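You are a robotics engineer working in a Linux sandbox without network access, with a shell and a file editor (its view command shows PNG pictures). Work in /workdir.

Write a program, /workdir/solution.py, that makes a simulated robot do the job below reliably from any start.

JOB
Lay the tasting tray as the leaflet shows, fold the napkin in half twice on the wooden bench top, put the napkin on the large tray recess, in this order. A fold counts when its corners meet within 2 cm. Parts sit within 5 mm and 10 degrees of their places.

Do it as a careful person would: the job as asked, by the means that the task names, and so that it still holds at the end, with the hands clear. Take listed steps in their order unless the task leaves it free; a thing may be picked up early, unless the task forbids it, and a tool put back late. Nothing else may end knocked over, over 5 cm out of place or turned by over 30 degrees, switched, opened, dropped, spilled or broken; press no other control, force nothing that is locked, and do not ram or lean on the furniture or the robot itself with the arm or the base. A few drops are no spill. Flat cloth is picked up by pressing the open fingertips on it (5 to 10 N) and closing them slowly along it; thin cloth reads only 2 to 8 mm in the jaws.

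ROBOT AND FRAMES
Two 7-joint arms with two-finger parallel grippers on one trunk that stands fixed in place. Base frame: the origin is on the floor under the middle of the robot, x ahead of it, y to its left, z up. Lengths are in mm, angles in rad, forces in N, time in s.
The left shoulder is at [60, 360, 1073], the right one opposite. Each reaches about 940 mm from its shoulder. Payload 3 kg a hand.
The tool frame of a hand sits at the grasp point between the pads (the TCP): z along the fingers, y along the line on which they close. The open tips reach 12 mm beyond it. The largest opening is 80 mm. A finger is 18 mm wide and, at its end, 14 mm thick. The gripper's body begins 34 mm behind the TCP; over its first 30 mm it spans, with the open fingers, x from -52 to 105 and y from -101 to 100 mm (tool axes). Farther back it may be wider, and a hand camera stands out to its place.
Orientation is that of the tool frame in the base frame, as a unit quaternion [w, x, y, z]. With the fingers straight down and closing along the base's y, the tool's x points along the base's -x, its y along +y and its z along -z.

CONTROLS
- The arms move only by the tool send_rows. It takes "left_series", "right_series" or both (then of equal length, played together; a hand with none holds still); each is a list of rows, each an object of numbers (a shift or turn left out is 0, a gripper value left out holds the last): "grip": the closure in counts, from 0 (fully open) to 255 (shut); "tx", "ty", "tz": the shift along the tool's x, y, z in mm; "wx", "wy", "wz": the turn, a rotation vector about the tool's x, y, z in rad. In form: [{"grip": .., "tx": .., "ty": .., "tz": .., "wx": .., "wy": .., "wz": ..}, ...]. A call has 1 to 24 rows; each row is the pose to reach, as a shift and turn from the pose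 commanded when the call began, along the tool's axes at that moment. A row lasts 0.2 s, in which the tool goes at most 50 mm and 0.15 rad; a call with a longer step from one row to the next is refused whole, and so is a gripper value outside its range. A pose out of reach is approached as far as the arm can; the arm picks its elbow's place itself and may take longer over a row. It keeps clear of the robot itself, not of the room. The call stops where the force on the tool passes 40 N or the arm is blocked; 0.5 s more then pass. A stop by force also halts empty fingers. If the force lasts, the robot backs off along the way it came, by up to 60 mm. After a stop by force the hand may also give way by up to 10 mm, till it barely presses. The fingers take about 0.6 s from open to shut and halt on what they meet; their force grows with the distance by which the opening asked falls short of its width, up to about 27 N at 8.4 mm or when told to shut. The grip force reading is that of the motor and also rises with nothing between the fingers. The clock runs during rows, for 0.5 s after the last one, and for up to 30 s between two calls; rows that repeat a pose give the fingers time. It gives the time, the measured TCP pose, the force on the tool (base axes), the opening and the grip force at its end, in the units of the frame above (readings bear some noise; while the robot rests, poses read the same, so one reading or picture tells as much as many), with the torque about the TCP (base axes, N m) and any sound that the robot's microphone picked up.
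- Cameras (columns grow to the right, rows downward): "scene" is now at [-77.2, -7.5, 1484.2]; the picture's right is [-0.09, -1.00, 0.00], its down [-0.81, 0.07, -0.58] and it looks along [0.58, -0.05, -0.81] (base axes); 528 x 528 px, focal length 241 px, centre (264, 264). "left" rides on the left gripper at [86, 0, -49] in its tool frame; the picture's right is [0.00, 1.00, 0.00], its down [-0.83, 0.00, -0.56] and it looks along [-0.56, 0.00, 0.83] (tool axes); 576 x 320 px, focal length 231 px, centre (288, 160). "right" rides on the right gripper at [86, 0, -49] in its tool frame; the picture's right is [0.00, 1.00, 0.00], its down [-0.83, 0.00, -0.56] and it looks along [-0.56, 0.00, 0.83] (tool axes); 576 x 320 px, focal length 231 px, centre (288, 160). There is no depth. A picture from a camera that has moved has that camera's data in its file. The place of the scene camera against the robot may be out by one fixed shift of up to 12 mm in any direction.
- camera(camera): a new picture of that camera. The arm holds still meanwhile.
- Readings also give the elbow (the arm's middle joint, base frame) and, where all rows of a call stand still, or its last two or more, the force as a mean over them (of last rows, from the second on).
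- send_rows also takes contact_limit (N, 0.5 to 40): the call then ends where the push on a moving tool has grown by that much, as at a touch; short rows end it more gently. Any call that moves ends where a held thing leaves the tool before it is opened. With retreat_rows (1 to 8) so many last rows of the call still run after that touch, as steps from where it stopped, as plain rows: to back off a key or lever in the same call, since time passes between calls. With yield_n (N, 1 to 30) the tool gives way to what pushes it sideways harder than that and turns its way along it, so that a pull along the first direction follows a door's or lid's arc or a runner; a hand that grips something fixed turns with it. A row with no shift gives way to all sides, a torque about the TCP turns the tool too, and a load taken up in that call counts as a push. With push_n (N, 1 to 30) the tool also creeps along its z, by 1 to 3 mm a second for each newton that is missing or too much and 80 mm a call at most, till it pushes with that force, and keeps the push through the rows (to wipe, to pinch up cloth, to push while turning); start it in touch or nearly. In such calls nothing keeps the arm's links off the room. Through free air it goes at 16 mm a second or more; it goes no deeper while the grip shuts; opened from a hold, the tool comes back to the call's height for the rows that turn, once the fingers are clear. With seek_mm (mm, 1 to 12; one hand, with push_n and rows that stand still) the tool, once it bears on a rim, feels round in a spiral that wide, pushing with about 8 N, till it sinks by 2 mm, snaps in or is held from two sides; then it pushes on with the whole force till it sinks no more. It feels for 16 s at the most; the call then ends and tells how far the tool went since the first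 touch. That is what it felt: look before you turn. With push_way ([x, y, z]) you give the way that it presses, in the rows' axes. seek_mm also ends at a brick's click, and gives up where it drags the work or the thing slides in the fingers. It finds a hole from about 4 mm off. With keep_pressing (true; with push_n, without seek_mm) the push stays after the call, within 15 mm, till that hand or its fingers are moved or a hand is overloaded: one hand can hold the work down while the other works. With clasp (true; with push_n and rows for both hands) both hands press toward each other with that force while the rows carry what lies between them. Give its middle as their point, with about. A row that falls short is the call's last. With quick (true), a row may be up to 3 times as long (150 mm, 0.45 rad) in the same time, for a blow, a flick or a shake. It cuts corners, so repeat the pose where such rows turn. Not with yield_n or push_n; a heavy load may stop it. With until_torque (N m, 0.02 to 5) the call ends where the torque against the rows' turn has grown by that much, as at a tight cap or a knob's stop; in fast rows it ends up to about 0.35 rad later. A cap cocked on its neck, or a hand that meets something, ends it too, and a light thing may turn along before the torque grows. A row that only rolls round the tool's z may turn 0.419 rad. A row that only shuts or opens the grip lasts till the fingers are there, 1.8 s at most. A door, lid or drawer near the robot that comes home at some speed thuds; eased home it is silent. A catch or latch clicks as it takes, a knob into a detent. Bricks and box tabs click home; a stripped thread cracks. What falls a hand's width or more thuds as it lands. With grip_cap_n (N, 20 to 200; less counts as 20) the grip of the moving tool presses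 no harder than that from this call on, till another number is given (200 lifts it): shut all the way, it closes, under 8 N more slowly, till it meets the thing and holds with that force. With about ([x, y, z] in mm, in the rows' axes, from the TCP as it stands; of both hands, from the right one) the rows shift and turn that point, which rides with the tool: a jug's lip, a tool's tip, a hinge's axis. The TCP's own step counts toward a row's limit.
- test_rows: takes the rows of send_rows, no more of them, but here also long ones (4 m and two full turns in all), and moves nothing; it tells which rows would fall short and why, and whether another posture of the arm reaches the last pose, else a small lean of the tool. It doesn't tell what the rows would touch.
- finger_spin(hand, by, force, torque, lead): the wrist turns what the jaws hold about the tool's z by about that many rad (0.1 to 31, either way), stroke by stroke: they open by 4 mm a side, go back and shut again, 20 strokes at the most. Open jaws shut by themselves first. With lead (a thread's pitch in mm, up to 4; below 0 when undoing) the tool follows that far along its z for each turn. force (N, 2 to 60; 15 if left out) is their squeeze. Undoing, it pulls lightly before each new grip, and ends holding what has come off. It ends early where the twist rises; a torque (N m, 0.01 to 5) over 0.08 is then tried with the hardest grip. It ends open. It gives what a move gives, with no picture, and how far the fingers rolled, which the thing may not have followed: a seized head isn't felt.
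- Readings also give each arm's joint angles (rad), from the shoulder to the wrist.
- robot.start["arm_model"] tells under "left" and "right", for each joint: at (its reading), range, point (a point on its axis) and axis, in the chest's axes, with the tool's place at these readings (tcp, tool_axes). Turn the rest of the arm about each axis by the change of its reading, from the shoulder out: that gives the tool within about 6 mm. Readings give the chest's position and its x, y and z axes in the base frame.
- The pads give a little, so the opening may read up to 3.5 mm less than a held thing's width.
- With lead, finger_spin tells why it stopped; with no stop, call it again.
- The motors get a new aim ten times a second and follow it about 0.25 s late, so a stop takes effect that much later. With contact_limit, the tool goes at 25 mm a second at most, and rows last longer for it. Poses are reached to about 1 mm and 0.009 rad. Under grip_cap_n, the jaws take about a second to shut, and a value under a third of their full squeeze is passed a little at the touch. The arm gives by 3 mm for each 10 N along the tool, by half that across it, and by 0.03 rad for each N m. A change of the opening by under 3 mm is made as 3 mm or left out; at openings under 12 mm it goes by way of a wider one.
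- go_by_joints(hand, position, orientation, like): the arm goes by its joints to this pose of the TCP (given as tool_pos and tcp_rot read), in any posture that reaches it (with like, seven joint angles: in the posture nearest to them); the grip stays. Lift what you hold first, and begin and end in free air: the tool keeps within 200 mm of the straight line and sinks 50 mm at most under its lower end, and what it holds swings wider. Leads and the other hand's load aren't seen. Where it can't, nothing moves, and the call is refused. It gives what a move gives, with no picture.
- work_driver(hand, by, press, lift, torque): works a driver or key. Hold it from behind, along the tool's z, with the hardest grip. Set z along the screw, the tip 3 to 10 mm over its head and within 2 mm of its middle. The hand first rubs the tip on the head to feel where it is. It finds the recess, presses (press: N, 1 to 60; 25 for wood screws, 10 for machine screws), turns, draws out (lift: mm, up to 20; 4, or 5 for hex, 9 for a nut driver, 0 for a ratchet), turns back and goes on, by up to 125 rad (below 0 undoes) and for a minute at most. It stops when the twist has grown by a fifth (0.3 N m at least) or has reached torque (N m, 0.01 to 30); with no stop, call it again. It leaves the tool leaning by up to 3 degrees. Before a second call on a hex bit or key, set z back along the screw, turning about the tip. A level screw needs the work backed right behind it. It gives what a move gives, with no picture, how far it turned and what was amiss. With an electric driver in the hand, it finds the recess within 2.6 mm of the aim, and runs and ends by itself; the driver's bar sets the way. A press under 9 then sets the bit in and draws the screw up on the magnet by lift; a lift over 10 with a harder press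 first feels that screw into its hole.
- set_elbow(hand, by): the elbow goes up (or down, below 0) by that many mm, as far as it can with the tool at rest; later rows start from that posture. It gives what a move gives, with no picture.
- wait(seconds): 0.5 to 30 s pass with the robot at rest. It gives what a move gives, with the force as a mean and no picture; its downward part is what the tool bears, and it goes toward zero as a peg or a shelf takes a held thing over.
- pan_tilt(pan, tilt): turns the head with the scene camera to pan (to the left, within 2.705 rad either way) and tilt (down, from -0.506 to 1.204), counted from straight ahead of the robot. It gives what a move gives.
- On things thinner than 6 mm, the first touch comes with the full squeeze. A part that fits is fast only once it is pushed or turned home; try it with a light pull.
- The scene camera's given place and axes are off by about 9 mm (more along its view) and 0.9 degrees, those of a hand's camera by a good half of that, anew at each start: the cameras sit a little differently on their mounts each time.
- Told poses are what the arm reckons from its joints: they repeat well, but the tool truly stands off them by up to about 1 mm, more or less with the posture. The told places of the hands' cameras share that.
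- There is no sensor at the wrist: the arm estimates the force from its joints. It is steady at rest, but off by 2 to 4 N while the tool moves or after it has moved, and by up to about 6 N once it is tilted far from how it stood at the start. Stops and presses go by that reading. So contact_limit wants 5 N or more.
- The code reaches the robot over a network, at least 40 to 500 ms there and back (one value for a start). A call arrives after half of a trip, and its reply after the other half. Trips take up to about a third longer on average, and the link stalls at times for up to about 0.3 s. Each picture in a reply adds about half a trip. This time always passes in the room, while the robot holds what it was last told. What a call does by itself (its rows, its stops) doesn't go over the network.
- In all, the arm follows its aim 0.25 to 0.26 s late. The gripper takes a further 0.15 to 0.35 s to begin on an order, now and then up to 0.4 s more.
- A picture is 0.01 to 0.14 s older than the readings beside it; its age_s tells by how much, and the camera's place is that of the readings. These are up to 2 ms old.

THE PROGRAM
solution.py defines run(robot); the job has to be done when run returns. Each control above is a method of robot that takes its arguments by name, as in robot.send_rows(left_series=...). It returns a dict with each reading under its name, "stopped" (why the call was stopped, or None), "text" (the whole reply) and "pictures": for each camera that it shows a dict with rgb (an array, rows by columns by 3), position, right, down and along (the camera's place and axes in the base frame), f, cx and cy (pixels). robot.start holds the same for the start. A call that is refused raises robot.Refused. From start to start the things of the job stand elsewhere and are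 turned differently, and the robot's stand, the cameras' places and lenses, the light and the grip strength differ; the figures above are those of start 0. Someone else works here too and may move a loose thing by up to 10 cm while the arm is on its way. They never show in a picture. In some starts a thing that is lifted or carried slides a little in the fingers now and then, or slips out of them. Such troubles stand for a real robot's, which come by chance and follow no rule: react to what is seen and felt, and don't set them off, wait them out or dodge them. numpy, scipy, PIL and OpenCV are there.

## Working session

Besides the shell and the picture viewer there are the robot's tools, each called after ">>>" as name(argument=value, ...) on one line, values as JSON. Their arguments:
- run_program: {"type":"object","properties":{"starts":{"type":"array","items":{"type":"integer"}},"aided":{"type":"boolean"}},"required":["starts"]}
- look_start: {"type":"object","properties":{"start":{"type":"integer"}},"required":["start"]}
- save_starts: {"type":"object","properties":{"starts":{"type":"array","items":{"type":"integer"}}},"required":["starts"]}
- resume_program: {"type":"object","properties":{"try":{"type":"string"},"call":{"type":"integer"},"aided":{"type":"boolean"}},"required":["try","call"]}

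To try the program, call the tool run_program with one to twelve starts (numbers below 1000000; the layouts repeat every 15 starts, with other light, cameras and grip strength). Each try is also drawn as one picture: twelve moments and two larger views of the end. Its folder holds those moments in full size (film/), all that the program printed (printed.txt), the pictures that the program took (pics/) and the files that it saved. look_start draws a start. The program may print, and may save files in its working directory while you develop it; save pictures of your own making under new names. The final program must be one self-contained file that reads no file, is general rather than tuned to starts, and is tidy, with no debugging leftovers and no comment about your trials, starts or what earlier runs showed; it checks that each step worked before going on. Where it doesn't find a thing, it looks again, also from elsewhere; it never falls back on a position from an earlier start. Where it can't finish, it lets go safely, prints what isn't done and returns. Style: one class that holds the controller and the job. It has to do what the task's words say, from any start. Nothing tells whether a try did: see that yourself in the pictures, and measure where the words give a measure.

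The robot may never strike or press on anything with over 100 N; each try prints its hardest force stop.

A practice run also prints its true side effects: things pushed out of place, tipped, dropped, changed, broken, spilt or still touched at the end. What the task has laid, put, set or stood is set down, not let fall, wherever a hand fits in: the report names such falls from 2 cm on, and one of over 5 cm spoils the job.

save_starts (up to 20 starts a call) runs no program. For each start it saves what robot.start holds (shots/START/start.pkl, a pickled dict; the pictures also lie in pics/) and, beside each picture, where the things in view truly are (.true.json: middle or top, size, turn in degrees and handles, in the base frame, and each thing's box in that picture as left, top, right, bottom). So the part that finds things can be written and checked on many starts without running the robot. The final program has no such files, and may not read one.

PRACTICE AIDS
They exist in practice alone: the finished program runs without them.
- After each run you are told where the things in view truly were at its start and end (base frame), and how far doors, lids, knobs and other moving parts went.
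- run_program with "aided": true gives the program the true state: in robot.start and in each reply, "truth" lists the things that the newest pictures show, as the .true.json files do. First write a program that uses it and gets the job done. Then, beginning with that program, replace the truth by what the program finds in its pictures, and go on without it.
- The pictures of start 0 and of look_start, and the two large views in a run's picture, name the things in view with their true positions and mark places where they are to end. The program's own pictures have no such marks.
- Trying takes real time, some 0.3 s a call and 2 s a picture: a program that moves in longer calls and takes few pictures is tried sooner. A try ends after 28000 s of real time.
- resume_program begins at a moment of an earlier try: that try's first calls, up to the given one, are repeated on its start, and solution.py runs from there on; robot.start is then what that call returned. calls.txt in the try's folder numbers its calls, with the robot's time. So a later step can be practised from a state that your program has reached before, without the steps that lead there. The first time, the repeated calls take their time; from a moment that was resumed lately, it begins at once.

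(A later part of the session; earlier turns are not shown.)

View /tmp/a.png

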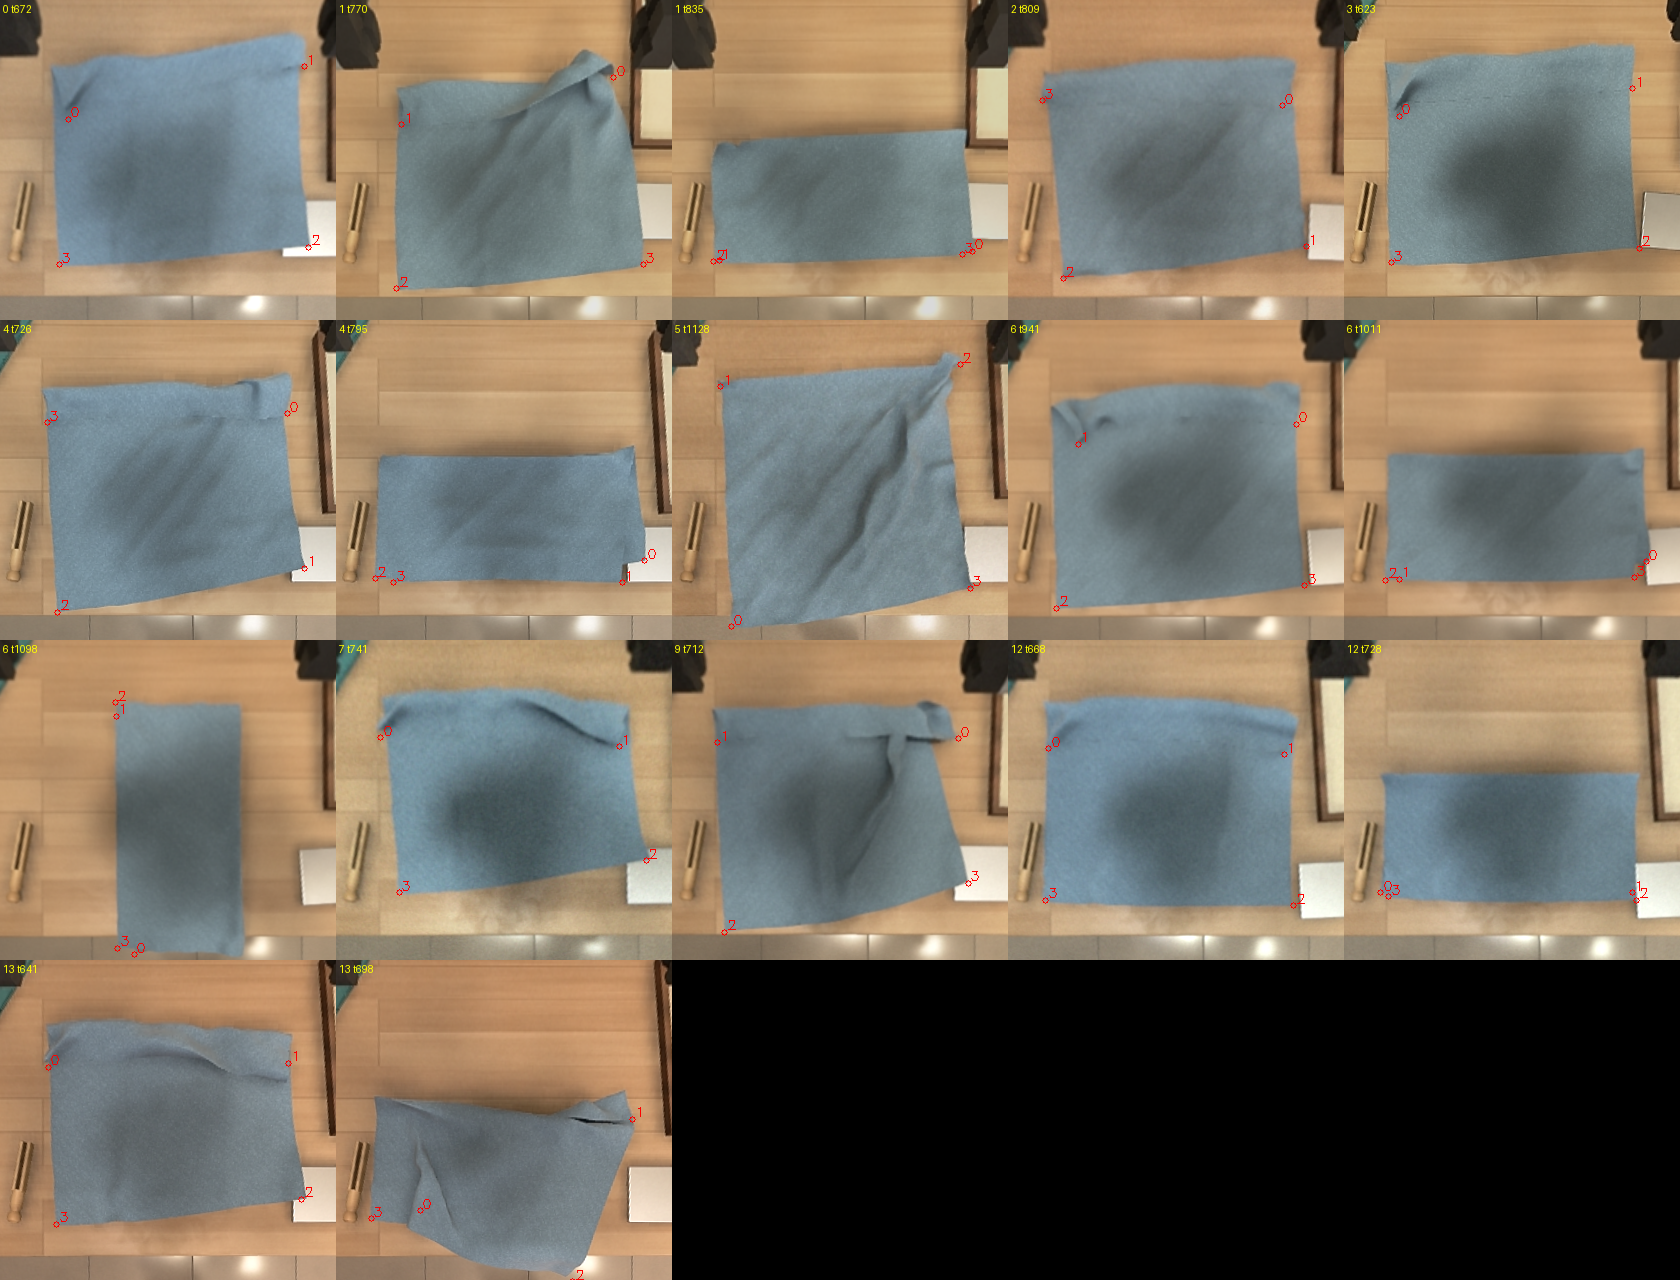

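```bash
cd /workdir/dev; wc -l p[0-9]_*.py e_*.py; cat p0_head.py p1_motion.py
```

```text
    39 p0_head.py
   218 p1_motion.py
    98 p2_vision.py
   114 p3_tray.py
   286 p4_parts.py
   592 p5_lay.py
   281 p6_cloth.py
   397 p7_fold.py
    24 e_1.py
    29 e_2.py
    31 e_3.py
    22 e_4.py
    32 e_5.py
    17 e_6.py
    12 e_7.py
    30 e_8.py
    29 e_9.py
    95 e_cloth.py
    47 e_collect.py
    68 e_f2.py
    33 e_k2.py
    11 e_lay.py
    73 e_log.py
    52 e_m.py
    17 e_q.py
    49 e_u.py
    27 e_ul.py
   100 e_v.py
  2823 total
"""Lays the tasting tray, spreads and folds the napkin, and puts it in the large recess.

Lengths are in mm and angles in degrees, in the robot's base frame unless said otherwise.
"""
import itertools
from types import SimpleNamespace as Record

import cv2
import numpy as np
from scipy import ndimage
from scipy.optimize import least_squares
from scipy.spatial import cKDTree
from scipy.spatial.transform import Rotation


class TastingJob:
    """The controller of both arms, what the cameras find, and the steps of the job."""

    class Trouble(Exception):
        """A step did not go as planned."""

    HANDS = ("left", "right")
    UP = np.array([0.0, 0.0, 1.0])
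    CAMERA_IN_TOOL = np.array([86.0, 0.0, -49.0])
    TIP = 12.0
    WRIST_SENSE = {"left": 1, "right": -1}
    EASY_POSTURE = np.array([0.0, 0.2, 0.0, 1.9, 0.0, 1.1, 0.0])

    def __init__(self, robot):
        self.robot = robot
        self.state = robot.start
        self.model = robot.start["arm_model"]
        self.mount = {hand: np.zeros(6) for hand in self.HANDS}
        self.wood = {}
        self.tray = None
        self.loose = {}
        self.laid = {}
        self.lane = None

    # ------------------------------------------------------------------ geometry

    @staticmethod
    def turn(axis, degrees):
        """The rotation matrix about an axis, given as a letter or a vector."""
        axis = np.eye(3)["xyz".index(axis)] if isinstance(axis, str) else np.asarray(axis, float)
        return cv2.Rodrigues(axis / np.linalg.norm(axis) * np.radians(degrees))[0]

    @classmethod
    def facing(cls, yaw=0.0, pitch=0.0, roll=0.0):
        """A tool orientation. At zero the fingers point down and the camera is on the robot's side;
        pitch swings the fingers away from the camera, roll swings them along the closing line."""
        return cls.turn("z", yaw) @ cls.turn("y", -pitch) @ cls.turn("x", roll) @ np.diag([-1.0, 1.0, -1.0])

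    @staticmethod
    def unit(vector):
        vector = np.asarray(vector, float)
        return vector / np.maximum(np.linalg.norm(vector, axis=-1, keepdims=True), 1e-9)

    @staticmethod
    def wrap(degrees, period=360.0):
        return (degrees + period / 2) % period - period / 2

    @staticmethod
    def heading(vector):
        return float(np.degrees(np.arctan2(vector[1], vector[0])))

    # ------------------------------------------------------------------ kinematics

    def forward(self, hand, angles):
        """The tool's pose at these joint angles, and a point and the axis of each joint."""
        arm = self.model[hand]
        rot, shift = np.eye(3), np.array(self.state["chest position"], float)
        points, axes = np.zeros((7, 3)), np.zeros((7, 3))
        for i in range(7):
            point, axis = np.array(arm["point"][i]), np.array(arm["axis"][i])
            points[i], axes[i] = rot @ point + shift, rot @ axis
            rot = rot @ cv2.Rodrigues(axis * (angles[i] - arm["at"][i]))[0]
            shift = points[i] - rot @ point
        return rot @ np.array(arm["tcp"]) + shift, rot @ np.array(arm["tool_axes"]).T, points, axes

    def posture(self, hand, place, rot, seed=None):
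        """Joint angles with the elbow up that reach a pose well inside the limits, or None."""
        low, high = np.array(self.model[hand]["range"]).T + np.array([[0.1], [-0.1]])
        low[3] = 0.62
        if seed is None:
            starts = [np.r_[self.EASY_POSTURE[:6], wrist] for wrist in np.linspace(low[6], high[6], 7)[1::2]]
            starts.sort(key=lambda q: -np.trace(self.forward(hand, q)[1].T @ rot))
        else:
            starts = [np.array(seed, float)]
        pull = np.array([0.0, 0.0, 1.0, 0.0, 0.5, 0.0, 0.0])
        for angles in starts[:2]:
            for step in range(60):
                here, frame, points, axes = self.forward(hand, angles)
                error = np.r_[(place - here) / 300, cv2.Rodrigues(rot @ frame.T)[0].ravel()]
                if step > 12 and np.linalg.norm(error) < 0.002:
                    return angles
                jacobian = np.r_[np.cross(axes, here - points).T / 300, axes.T]
                stuck = ((angles <= low) | (angles >= high)) & ((jacobian.T @ error > 0) == (angles >= high))
                jacobian[:, stuck] = 0
                inverse = jacobian.T @ np.linalg.inv(jacobian @ jacobian.T + 0.002 * np.eye(6))
                change = inverse @ error
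                if step < 12:
                    change -= 0.3 * (np.eye(7) - inverse @ jacobian) @ (pull * angles)
                angles = np.clip(angles + change * min(1.0, 0.5 / (np.abs(change).max() + 1e-9)), low, high)
        return None

    # ------------------------------------------------------------------ moving

    def pose(self, hand):
        w, x, y, z = self.state[hand + "_tcp_rot"]
        return np.array(self.state[hand + "_tool_pos"], float), Rotation.from_quat([x, y, z, w]).as_matrix()

    def gap(self, hand):
        return float(self.state[hand + "_finger_gap"])

    def joints(self, hand):
        return np.array(self.state[hand + "_joint angles"], float)

    def call(self, control, **arguments):
        """Runs a control, keeps its readings and tells whether it ran to its end."""
        self.state = getattr(self.robot, control)(**arguments)
        return not self.state["stopped"]

    @staticmethod
    def counts(gap):
        return float(np.clip(255 * (1 - gap / 80), 0, 255))

    def elbow_drift(self, hand):
        """Along straight moves the elbow drifts to the side, where it may meet the trunk."""
        angles = self.joints(hand)
        return abs(angles[2] * np.sin(angles[1]))

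    def follow(self, paths, step=38.0, swing=0.12, **options):
        """Takes one or both hands through lists of poses, in step with each other, and tells whether they
        got to the end. A pose is (place, orientation) or (place, orientation, finger gap)."""
        trail = {hand: [] for hand in paths}
        last = {hand: self.pose(hand) for hand in paths}
        for poses in zip(*paths.values()):
            legs = {hand: (np.asarray(pose[0], float) - last[hand][0],
                           Rotation.from_matrix(last[hand][1].T @ pose[1]).as_rotvec())
                    for hand, pose in zip(paths, poses)}
            count = 1 + int(max(max(np.linalg.norm(d) / step, np.linalg.norm(w) / swing) for d, w in legs.values()))
            for hand, pose in zip(paths, poses):
                (place, rot), (shift, spin) = last[hand], legs[hand]
                trail[hand] += [(place + shift * t, rot @ cv2.Rodrigues(spin * t)[0], *pose[2:])
                                for t in np.arange(1, count + 1) / count]
                last[hand] = (np.asarray(pose[0], float), pose[1])
        total = len(next(iter(trail.values())))
        for batch in np.array_split(np.arange(total), -(-total // 22)):
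            series = {}
            for hand in paths:
                if not options and self.elbow_drift(hand) > 0.35:
                    self.call("set_elbow", hand=hand, by=150)
                place, rot = self.pose(hand)
                rows = []
                for index in batch:
                    there, frame, *gap = trail[hand][index]
                    values = np.r_[rot.T @ (there - place), Rotation.from_matrix(rot.T @ frame).as_rotvec()]
                    rows.append(dict(zip(("tx", "ty", "tz", "wx", "wy", "wz"), values.tolist())))
                    if gap:
                        rows[-1]["grip"] = self.counts(gap[0])
                series[hand + "_series"] = rows
            if not self.call("send_rows", **series, **options):
                return False
            for hand in paths:
                (place, rot), (there, frame, *_) = self.pose(hand), trail[hand][batch[-1]]
                if np.linalg.norm(there - place) > 10 or Rotation.from_matrix(rot.T @ frame).magnitude() > 0.1:
                    return False
        return True

    def line(self, hand, place, rot=None, **options):
        """A straight move; tells whether it ran to its end."""
        return self.follow({hand: [(place, self.pose(hand)[1] if rot is None else rot)]}, **options)

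    def settle(self, hand, place, rot, within=0.5):
        """Takes out what is left of the error after a move."""
        for _ in range(3):
            here, frame = self.pose(hand)
            if np.linalg.norm(place - here) < within and Rotation.from_matrix(frame.T @ rot).magnitude() < 0.007:
                return
            self.line(hand, place, rot, step=10)

    def set_gap(self, hand, gap, rows=1, **options):
        gaps = np.linspace(self.gap(hand), gap, rows + 1)[1:]
        return self.call("send_rows", **{hand + "_series": [{"grip": self.counts(g)} for g in gaps]}, **options)

    def jump(self, hand, place, rot, seed=None):
        """A move by the joints through free air, into the posture with the elbow up."""
        place = np.asarray(place, float)
        angles = self.posture(hand, place, rot, seed)
        if angles is None:
            return False
        x, y, z, w = Rotation.from_matrix(rot).as_quat().tolist()
        try:
            return self.call("go_by_joints", hand=hand, position=place.tolist(), orientation=[w, x, y, z],
                             like=angles.tolist())
        except self.robot.Refused:
            return False

    def hand_boxes(self, gap):
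        """The fingers, body and camera as boxes (low corner, high corner) in the tool's frame."""
        boxes = [((-52, -101, -140), (45, 101, -34)), ((0, -32, -140), (106, 32, -34))]
        for top, end, thick in ((-6, self.TIP, 14), (-12, -6, 18), (-18, -12, 22), (-34, -18, 30)):
            boxes += [((-10, gap / 2, top), (10, gap / 2 + thick, end)), ((-10, -gap / 2 - thick, top), (10, -gap / 2, end))]
        return np.array(boxes, float)

    def hand_depth(self, rot, gap=80.0, boxes=slice(None)):
        """How far the lowest point of the hand lies below the TCP."""
        low, high = np.moveaxis(self.hand_boxes(gap)[boxes], 1, 0)
        return float(np.maximum(-low * rot[2], -high * rot[2]).sum(1).max())

    def clearance(self, place, rot, gap, points):
        """The least distance from the hand to any of the points; below zero where one is inside it."""
        if len(points) == 0:
            return np.inf
        low, high = np.moveaxis(self.hand_boxes(gap), 1, 0)
        local = ((points - place) @ rot)[:, None]
        outside = np.maximum(low - local, local - high)
        return float((np.linalg.norm(np.maximum(outside, 0), axis=-1) + np.minimum(outside.max(-1), 0)).min())

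    def crowds(self, hand, place, rot):
        """Whether a hand at this pose would come too close to the other one."""
        there, frame = self.pose("right" if hand == "left" else "left")
        points = np.array([point for low, high in self.hand_boxes(80)[:3]
                           for point in itertools.product(*np.linspace(low, high, 5).T)])
        return self.clearance(place, rot, 80, there + points @ frame.T) < 15

    def travel(self, hand, place, rot):
        """Takes an empty hand to a pose, passing above all that stands on the bench."""
        place = np.asarray(place, float)
        if self.posture(hand, place, rot) is None or self.crowds(hand, place, rot):
            return False
        here, frame = self.pose(hand)
        ceiling = (self.bench if self.tray is not None else place[2] - 300) + 85
        floor = ceiling + max(self.hand_depth(rot), self.hand_depth(frame))
        spin = self.posture(hand, place, rot, self.joints(hand))
        near = (spin is not None and np.linalg.norm(place - here) < 250 and self.elbow_drift(hand) < 0.3
                and np.abs(spin - self.joints(hand)).max() < 1.2)
        floor += 0 if near else 35
        above = [np.r_[point[:2], max(point[2], floor)] for point in (here, place)]
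        if near:
            return self.follow({hand: [(above[0], frame), (above[1], rot), (place, rot)]})
        if here[2] < floor - 1:
            self.line(hand, above[0], frame)
        if not self.jump(hand, above[1], rot):
            return False
        return above[1][2] < place[2] + 1 or self.line(hand, place, rot)

    def park(self, hand):
        """Takes a hand out of the other one's way."""
        home = np.array([430.0, 560.0 if hand == "left" else -450.0, 1030.0])
        if np.linalg.norm(self.pose(hand)[0] - home) > 20 and not self.travel(hand, home, self.facing()):
            self.follow({hand: [(np.r_[self.pose(hand)[0][:2], home[2]], self.pose(hand)[1]), (home, self.facing())]})

    def take_turn(self, hand):
        self.park("right" if hand == "left" else "left")
```

```bash
cd /workdir/dev; cat p6_cloth.py
```

```text
    # ------------------------------------------------------------------ seeing the napkin

    def napkin_outline(self, view, height=2.0):
        """The napkin's outline on the bench, counter-clockwise at every millimetre, and which of its points
        are truly its rim rather than the picture's; or None."""
        low = np.array([480.0, self.tray[1] - 100])
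        pixels = self.project(view, self.grid(low, low + [560, 900], 1.0, self.bench + height))
        seen = self.sample(view.clear, pixels) > 0.99
        cloth = (self.sample(self.likeness(view, "napkin"), pixels) > 0.5) & seen
        cloth = cv2.morphologyEx(cloth.astype(np.uint8), cv2.MORPH_OPEN, np.ones((3, 3), np.uint8))
        cloth = cv2.morphologyEx(cloth, cv2.MORPH_CLOSE, np.ones((5, 5), np.uint8))
        contours = cv2.findContours(cloth, cv2.RETR_EXTERNAL, cv2.CHAIN_APPROX_NONE)[0]
        contour = max(contours, key=cv2.contourArea, default=None)
        if contour is None or cv2.contourArea(contour) < 1500:
            return None
        cells = ndimage.gaussian_filter1d(contour[:, 0, ::-1].astype(float), 1.5, axis=0, mode="wrap")
        run = np.r_[0, np.cumsum(np.linalg.norm(np.diff(cells, axis=0), axis=1))]
        cells = np.stack([np.interp(np.arange(run[-1]), run, column) for column in cells.T], -1)
        inner = ndimage.binary_erosion(seen, iterations=4)
        return Record(points=low + cells, sure=inner[tuple(np.round(cells).astype(int).T)],
                      area=cv2.contourArea(contour))

    def corner_at(self, outline, index, legs=(10, 45)):
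        """The corner at an outline's point: its tip, the way into the cloth, its opening angle, and whether
        it is clean, that is square, sharp and in full view."""
        point = outline.points[index]
        sides = [np.take(outline.points, index + side * np.arange(*legs), 0, mode="wrap") for side in (-1, 1)]
        ways = self.unit([side[len(side) // 2:].mean(0) - side[:len(side) // 2].mean(0) for side in sides])
        opening = (self.heading(ways[0]) - self.heading(ways[1])) % 360
        inward = self.level(self.heading(ways[1]) + opening / 2)
        tip, blunt = point, np.inf
        if 40 < opening < 140:
            meeting = sides[0].mean(0) + ways[0] * np.linalg.solve(ways.T, sides[1].mean(0) - sides[0].mean(0))[0]
            blunt = np.linalg.norm(outline.points - meeting, axis=1).min()
            tip = meeting if blunt < 8 else point
        sure = bool(np.take(outline.sure, index + np.arange(-25, 26), mode="wrap").all())
        return Record(tip=tip, inward=inward, opening=opening, index=index, sure=sure, blunt=blunt,
                      clean=sure and blunt < 8 and 64 < opening < 116)

    def farthest_corner(self, outline, way):
        return self.corner_at(outline, int(np.argmax(outline.points @ np.asarray(way, float)[:2])))

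    def corners(self, outline):
        """All corners that stand out from an outline."""
        ahead, behind = (np.roll(outline.points, shift, 0) - outline.points for shift in (-22, 22))
        sharpness = np.where(ahead[:, 0] * behind[:, 1] > ahead[:, 1] * behind[:, 0],
                             np.linalg.norm(ahead + behind, axis=1), 0)
        peaks = (sharpness == ndimage.maximum_filter1d(sharpness, 35, mode="wrap")) & (sharpness > 16)
        return [self.corner_at(outline, int(index)) for index in np.flatnonzero(peaks)]

    def crookedness(self, outline, first, last):
        """How far a stretch of an outline strays from the straight line between its ends."""
        points = np.take(outline.points, np.arange(min(first, last), max(first, last) + 1), 0, mode="wrap")
        return float(np.abs((points - points[0]) @ self.level(self.heading(points[-1] - points[0]) + 90)).max())

    def rectangle(self, outline):
        """The rectangle round an outline: its middle, its short and long side, the heading of the long one,
        and the share of it that is cloth."""
        middle, sides, angle = cv2.minAreaRect(outline.points.astype(np.float32))
        return Record(middle=np.array(middle), short=min(sides), long=max(sides), fill=outline.area / np.prod(sides),
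                      yaw=angle + 90 * (sides[1] > sides[0]))

    def hanging_shape(self):
        """Points that the lower part of the napkin fills as it hangs from the left hand. The right hand looks at it
        from three sides, from so low that nothing on the bench is behind it."""
        top = self.pose("left")[0]
        axes = [np.arange(*span, 3.0) for span in (top[0] + [-135, 135], top[1] + [-135, 135], (self.bench + 125, top[2] - 110))]
        cells = np.stack(np.meshgrid(*axes, indexing="ij"), -1)
        votes = np.zeros(cells.shape[:3], int)
        self.set_gap("right", 80)
        for yaw in (112, 52, 82):
            view = self.look_at("right", self.over_bench(top, 220), 280, yaw, 70, (0, -8))
            if view is not None:
                pixels = self.project(view, cells)
                cloth = self.sample(cv2.dilate(self.likeness(view, "napkin"), np.ones((3, 3))), pixels) > 0.4
                votes += np.where(cloth, 1, -3) * (self.sample(view.clear, pixels) > 0.99)
        labels, count = ndimage.label(votes >= 2, np.ones((3, 3, 3)))
        sizes = np.bincount(labels.ravel())[1:]
        if not count or sizes.max() < 300:
            raise self.Trouble("the napkin is not seen to hang from the fingers")
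        return cells[labels == 1 + np.argmax(sizes)]

    # ------------------------------------------------------------------ handling cloth

    BODY_HEIGHT = 19.0
    PINCH_DEPTH = 18.0
    PINCH_GAP = 44.0
    ONE_LAYER = 2.7

    def level(self, yaw):
        return self.turn("z", yaw)[:2, 0]

    def over_bench(self, point, height):
        return np.r_[point[:2], self.bench + height]

    def reaching(self, hand, place, yaw, pitch=0.0):
        """A pose with the fingers down, leaning away from the shoulder as far as it takes to get there,
        and raised if the hand would then touch the bench or its body the tray."""
        place = np.array(place, float)
        outward = (place - self.forward(hand, self.joints(hand))[2][1]) * [1, 1, 0]
        for angle in (0, 8, -8, 16, 24, 32, 42, 50):
            rot = self.turn(np.cross(outward, self.UP), angle) @ self.facing(yaw, pitch)
            if self.posture(hand, place + 6 * self.unit(outward), rot) is not None:
                break
        depth = max(self.hand_depth(rot, 0.0) + 3, self.hand_depth(rot, 0.0, slice(2)) + self.BODY_HEIGHT)
        return np.r_[place[:2], max(place[2], self.bench + depth)], rot

    def pinching_pose(self, hand, point, yaws, gap, floor=0.0):
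        """A pose within reach that has both fingertips on the bench around a point, or None. It is the most upright
        one that closes most nearly the way of the first yaw."""
        for pitch, yaw in sorted(itertools.product((0, 7, -7, 14, -14, 22, -22, -30, -35), yaws),
                                 key=lambda pair: abs(pair[0]) + abs(self.wrap(pair[1] - yaws[0], 180))):
            rot = self.facing(yaw, pitch)
            place = self.over_bench(point, floor + self.hand_depth(rot, gap, slice(2, None))) - rot[:, 2] * [8, 8, 0]
            if all(self.posture(hand, place + shift, rot) is not None for shift in ([3, 0, -6], [0, 0, 60])):
                return place, rot
        return None

    def has_cloth(self, hand):
        return 0.6 < self.gap(hand) < 16 and self.state[hand + "_grasp_force"] > 3

    def touch_down(self, poses):
        """Lowers hands to poses that have their fingertips on the bench, till they feel it."""
        if not self.follow({hand: [(place + 18 * self.UP, rot)] for hand, (place, rot) in poses.items()}, step=12):
            raise self.Trouble("a hand was stopped on its way to the napkin")
        self.follow({hand: [(place - 6 * self.UP, rot)] for hand, (place, rot) in poses.items()}, step=1.6, contact_limit=6)

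    def bear_on(self, gap, floor=0.0, **aims):
        """Sets open fingertips on the cloth. A hand's aim is a point and the yaws that it may take."""
        poses = {hand: self.pinching_pose(hand, *aim, gap, floor) for hand, aim in aims.items()}
        if None in poses.values():
            raise self.Trouble("the napkin is out of reach")
        for hand, (place, rot) in poses.items():
            self.set_gap(hand, gap)
            if not self.travel(hand, place + 50 * self.UP, rot):
                raise self.Trouble("a hand was stopped on its way to the napkin")
        self.touch_down(poses)

    def rise(self, *hands):
        self.follow({hand: [(self.pose(hand)[0] + 50 * self.UP, self.pose(hand)[1])] for hand in hands}, step=12)

    def pinch(self, gap=PINCH_GAP, **aims):
        """Presses open fingertips on the cloth, closes them slowly and tells whether they all hold it."""
        self.bear_on(gap, **aims)
        rows = [{}] * 2 + [{"grip": self.counts(g)} for g in np.linspace(gap, 0, int(gap / 6) + 1)]
        self.call("send_rows", **{hand + "_series": rows for hand in aims}, push_n=7)
        missed = [hand for hand in aims if not self.has_cloth(hand)]
        if missed:
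            self.release(*missed)
        return not missed

    def unpinch(self, hand, gap, floor):
        """Opens the fingers slowly while they press on what is below, which smooths out the ridge that they held."""
        place, rot = self.pose(hand)
        self.touch_down({hand: (self.over_bench(place, floor + self.hand_depth(rot, 2.0, slice(2, None))), rot)})
        rows = [{}] * 3 + [{"grip": self.counts(g)} for g in np.linspace(8, gap, 8)] + [{}] * 2
        self.call("send_rows", **{hand + "_series": rows}, push_n=6)
        self.rise(hand)

    def shove(self, hand, point, yaw, goal, turn, floor=0.0):
        """Slides the napkin as a whole under two fingertips, so that a point of it gets to a goal, and turns it."""
        self.bear_on(80, floor, **{hand: (point, (yaw,))})
        (place, rot), middle = self.pose(hand), np.r_[point, 0]
        path = [(middle + share * np.r_[goal - point, 0] + spin @ (place - middle), spin @ rot)
                for share in np.linspace(0, 1, 2 + int(abs(turn) / 30))[1:] for spin in [self.turn("z", share * turn)]]
        done = self.follow({hand: path}, step=8, swing=0.05, push_n=5)
        self.rise(hand)
        if not done:
            raise self.Trouble("the hand that slid the napkin was stopped")

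    def aim_at(self, corner, turns, deeper=0.0):
        """The aim for a pinch whose ridge runs from a point of the outline into the cloth."""
        return corner.tip + (self.PINCH_DEPTH + deeper) * corner.inward, self.heading(corner.inward) + np.array(turns)

    def release(self, *hands, gap=30.0):
        self.call("send_rows", **{hand + "_series": [{"grip": self.counts(max(g, self.gap(hand)))}
                                                     for g in np.linspace(10, gap, 4)] for hand in hands})
        self.rise(*hands)

    def yaw_of(self, hand):
        """The hand's yaw, counted on through the range that its wrist turns through."""
        (place, rot), angles = self.pose(hand), self.joints(hand)
        rough = self.heading(place - self.forward(hand, angles)[2][1]) + np.degrees(angles[6]) * self.WRIST_SENSE[hand]
        return rough + self.wrap(self.heading(rot[:, 1]) - 90 - rough)

    def catch_tip(self):
        """The right hand takes the lowest tip of the napkin that hangs from the left one."""
        for bite in (12, 18, 25):
            shape = self.hanging_shape()
            above = shape[:, 2].min() - self.bench - 215
            if above > 35:
                self.line("left", self.pose("left")[0] - above * self.UP, step=12)
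                self.call("wait", seconds=1.0)
                shape = self.hanging_shape()
            lowest = shape[shape[:, 2] < shape[:, 2].min() + 4]
            lowest = lowest[np.argmin(np.linalg.norm(lowest - lowest.mean(0), axis=1))]
            near = shape[(np.abs(shape[:, 2] - lowest[2] - bite) < 7) & (np.linalg.norm(shape - lowest, axis=1) < bite + 22)]
            point = np.r_[near[:, :2].mean(0), lowest[2] + bite]
            above = shape[(shape[:, 2] > point[2]) & (shape[:, 2] < point[2] + 70)][::3]
            poses = [(point + 3 * rot[:, 2], rot) for rot in (self.facing(yaw, 100) for yaw in (70, 85, 58, 100))]
            poses.sort(key=lambda pose: -min(self.clearance(*pose, 80, above), 8) // 4)
            place, rot = next((pose for pose in poses if self.posture("right", *pose) is not None), poses[0])
            dip = min(35, place[2] - self.bench - self.hand_depth(rot) - 8) * self.UP
            way = [(place - 130 * rot[:, 2] * [1, 1, 0] - dip, rot), (place - 15 * rot[:, 2] * [1, 1, 0] - dip, rot)]
            if self.follow({"right": way}, step=25) and self.line("right", place, rot, step=8):
                self.set_gap("right", 0, rows=6)
                if self.has_cloth("right"):
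                    return
                self.set_gap("right", 80)
            self.follow({"right": way[::-1]}, step=25)
        raise self.Trouble("the hanging tip of the napkin was not caught")

    def span(self):
        return float(np.linalg.norm(self.pose("left")[0] - self.pose("right")[0]))

    def stretch(self, most):
        """Takes the left hand away from the right one till the napkin is taut, eases it, and returns the span."""
        (left, rot), right = self.pose("left"), self.pose("right")[0]
        way = self.unit(left - right)
        self.line("left", right + most * way, rot, step=4, contact_limit=6)
        self.line("left", self.pose("left")[0] - 10 * way, rot, step=10)
        return self.span()

    def lead(self, step=18.0, **paths):
        """Takes hands that hold cloth through stations (point, height, yaw and, if wanted, pitch),
        and sees that they still hold it."""
        done = self.follow({hand: [self.reaching(hand, self.over_bench(point, height), *turns)
                                   for point, height, *turns in path] for hand, path in paths.items()}, step=step)
        if not all(self.has_cloth(hand) for hand in paths):
            raise self.Trouble("the napkin slipped out of the fingers")
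        if not done:
            raise self.Trouble("a hand that held the napkin was stopped")

    def lead_pair(self, stations, heading, span, stances, step=18.0):
        """Takes both hands abreast through stations (middle, height). On the way to the first one they swing round
        to this heading and span, and each to its stance: how far it is turned inward, and its pitch."""
        (left, left_rot), (right, right_rot) = (self.pose(hand) for hand in self.HANDS)
        last = np.r_[(left + right)[:2] / 2, np.linalg.norm((left - right)[:2]), left[2] - self.bench, right[2] - self.bench,
                     self.wrap(self.heading(left - right) - 90), self.yaw_of("left"), self.yaw_of("right"),
                     [self.heading(-rot[2, ::-2]) for rot in (left_rot, right_rot)]]
        (left_splay, left_pitch), (right_splay, right_pitch) = stances
        paths = {hand: [] for hand in self.HANDS}
        for middle, height in stations:
            goal = np.r_[middle, span, height, height, heading, heading - left_splay, heading + right_splay,
                         left_pitch, right_pitch]
            for values in np.linspace(last, goal, 2 + int(np.abs(goal - last)[5:].max() / 20))[1:]:
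                for index, hand in enumerate(self.HANDS):
                    point = values[:2] + (0.5 - index) * values[2] * self.level(values[5] + 90)
                    paths[hand].append((point, *values[[3 + index, 6 + index, 8 + index]]))
            last = goal
        self.lead(step, **paths)

    def lift_clear(self, *hands, height=60.0):
        """Takes hands that have pinched cloth straight up from the bench."""
        places = {hand: self.pose(hand)[0] for hand in hands}
        self.follow({hand: [(self.over_bench(place, max(height, place[2] - self.bench)), self.pose(hand)[1])]
                     for hand, place in places.items()}, step=12)

    def see_corner(self, near):
        """A close look at the corner that points towards the robot."""
        self.set_gap("left", 80)
        for _ in range(2):
            view = self.look_at("left", self.over_bench(near, 0), 230, 0, -15, (0, 10, 20, 30, 40))
            outline = view and self.napkin_outline(view)
            if not outline:
                break
            corner = self.farthest_corner(outline, [-1, 0])
            if corner.sure:
                return corner
            near = corner.tip
        raise self.Trouble("the napkin's corner is not where it was laid")

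    def take_corner(self, near):
        """The left hand pinches the corner that is expected at a place."""
        for deeper in (0, 4):
            corner = self.see_corner(near)
            near = corner.tip
            if self.pinch(left=self.aim_at(corner, (0, -25), deeper)):
                return
        raise self.Trouble("the pinch at a corner caught nothing")
```

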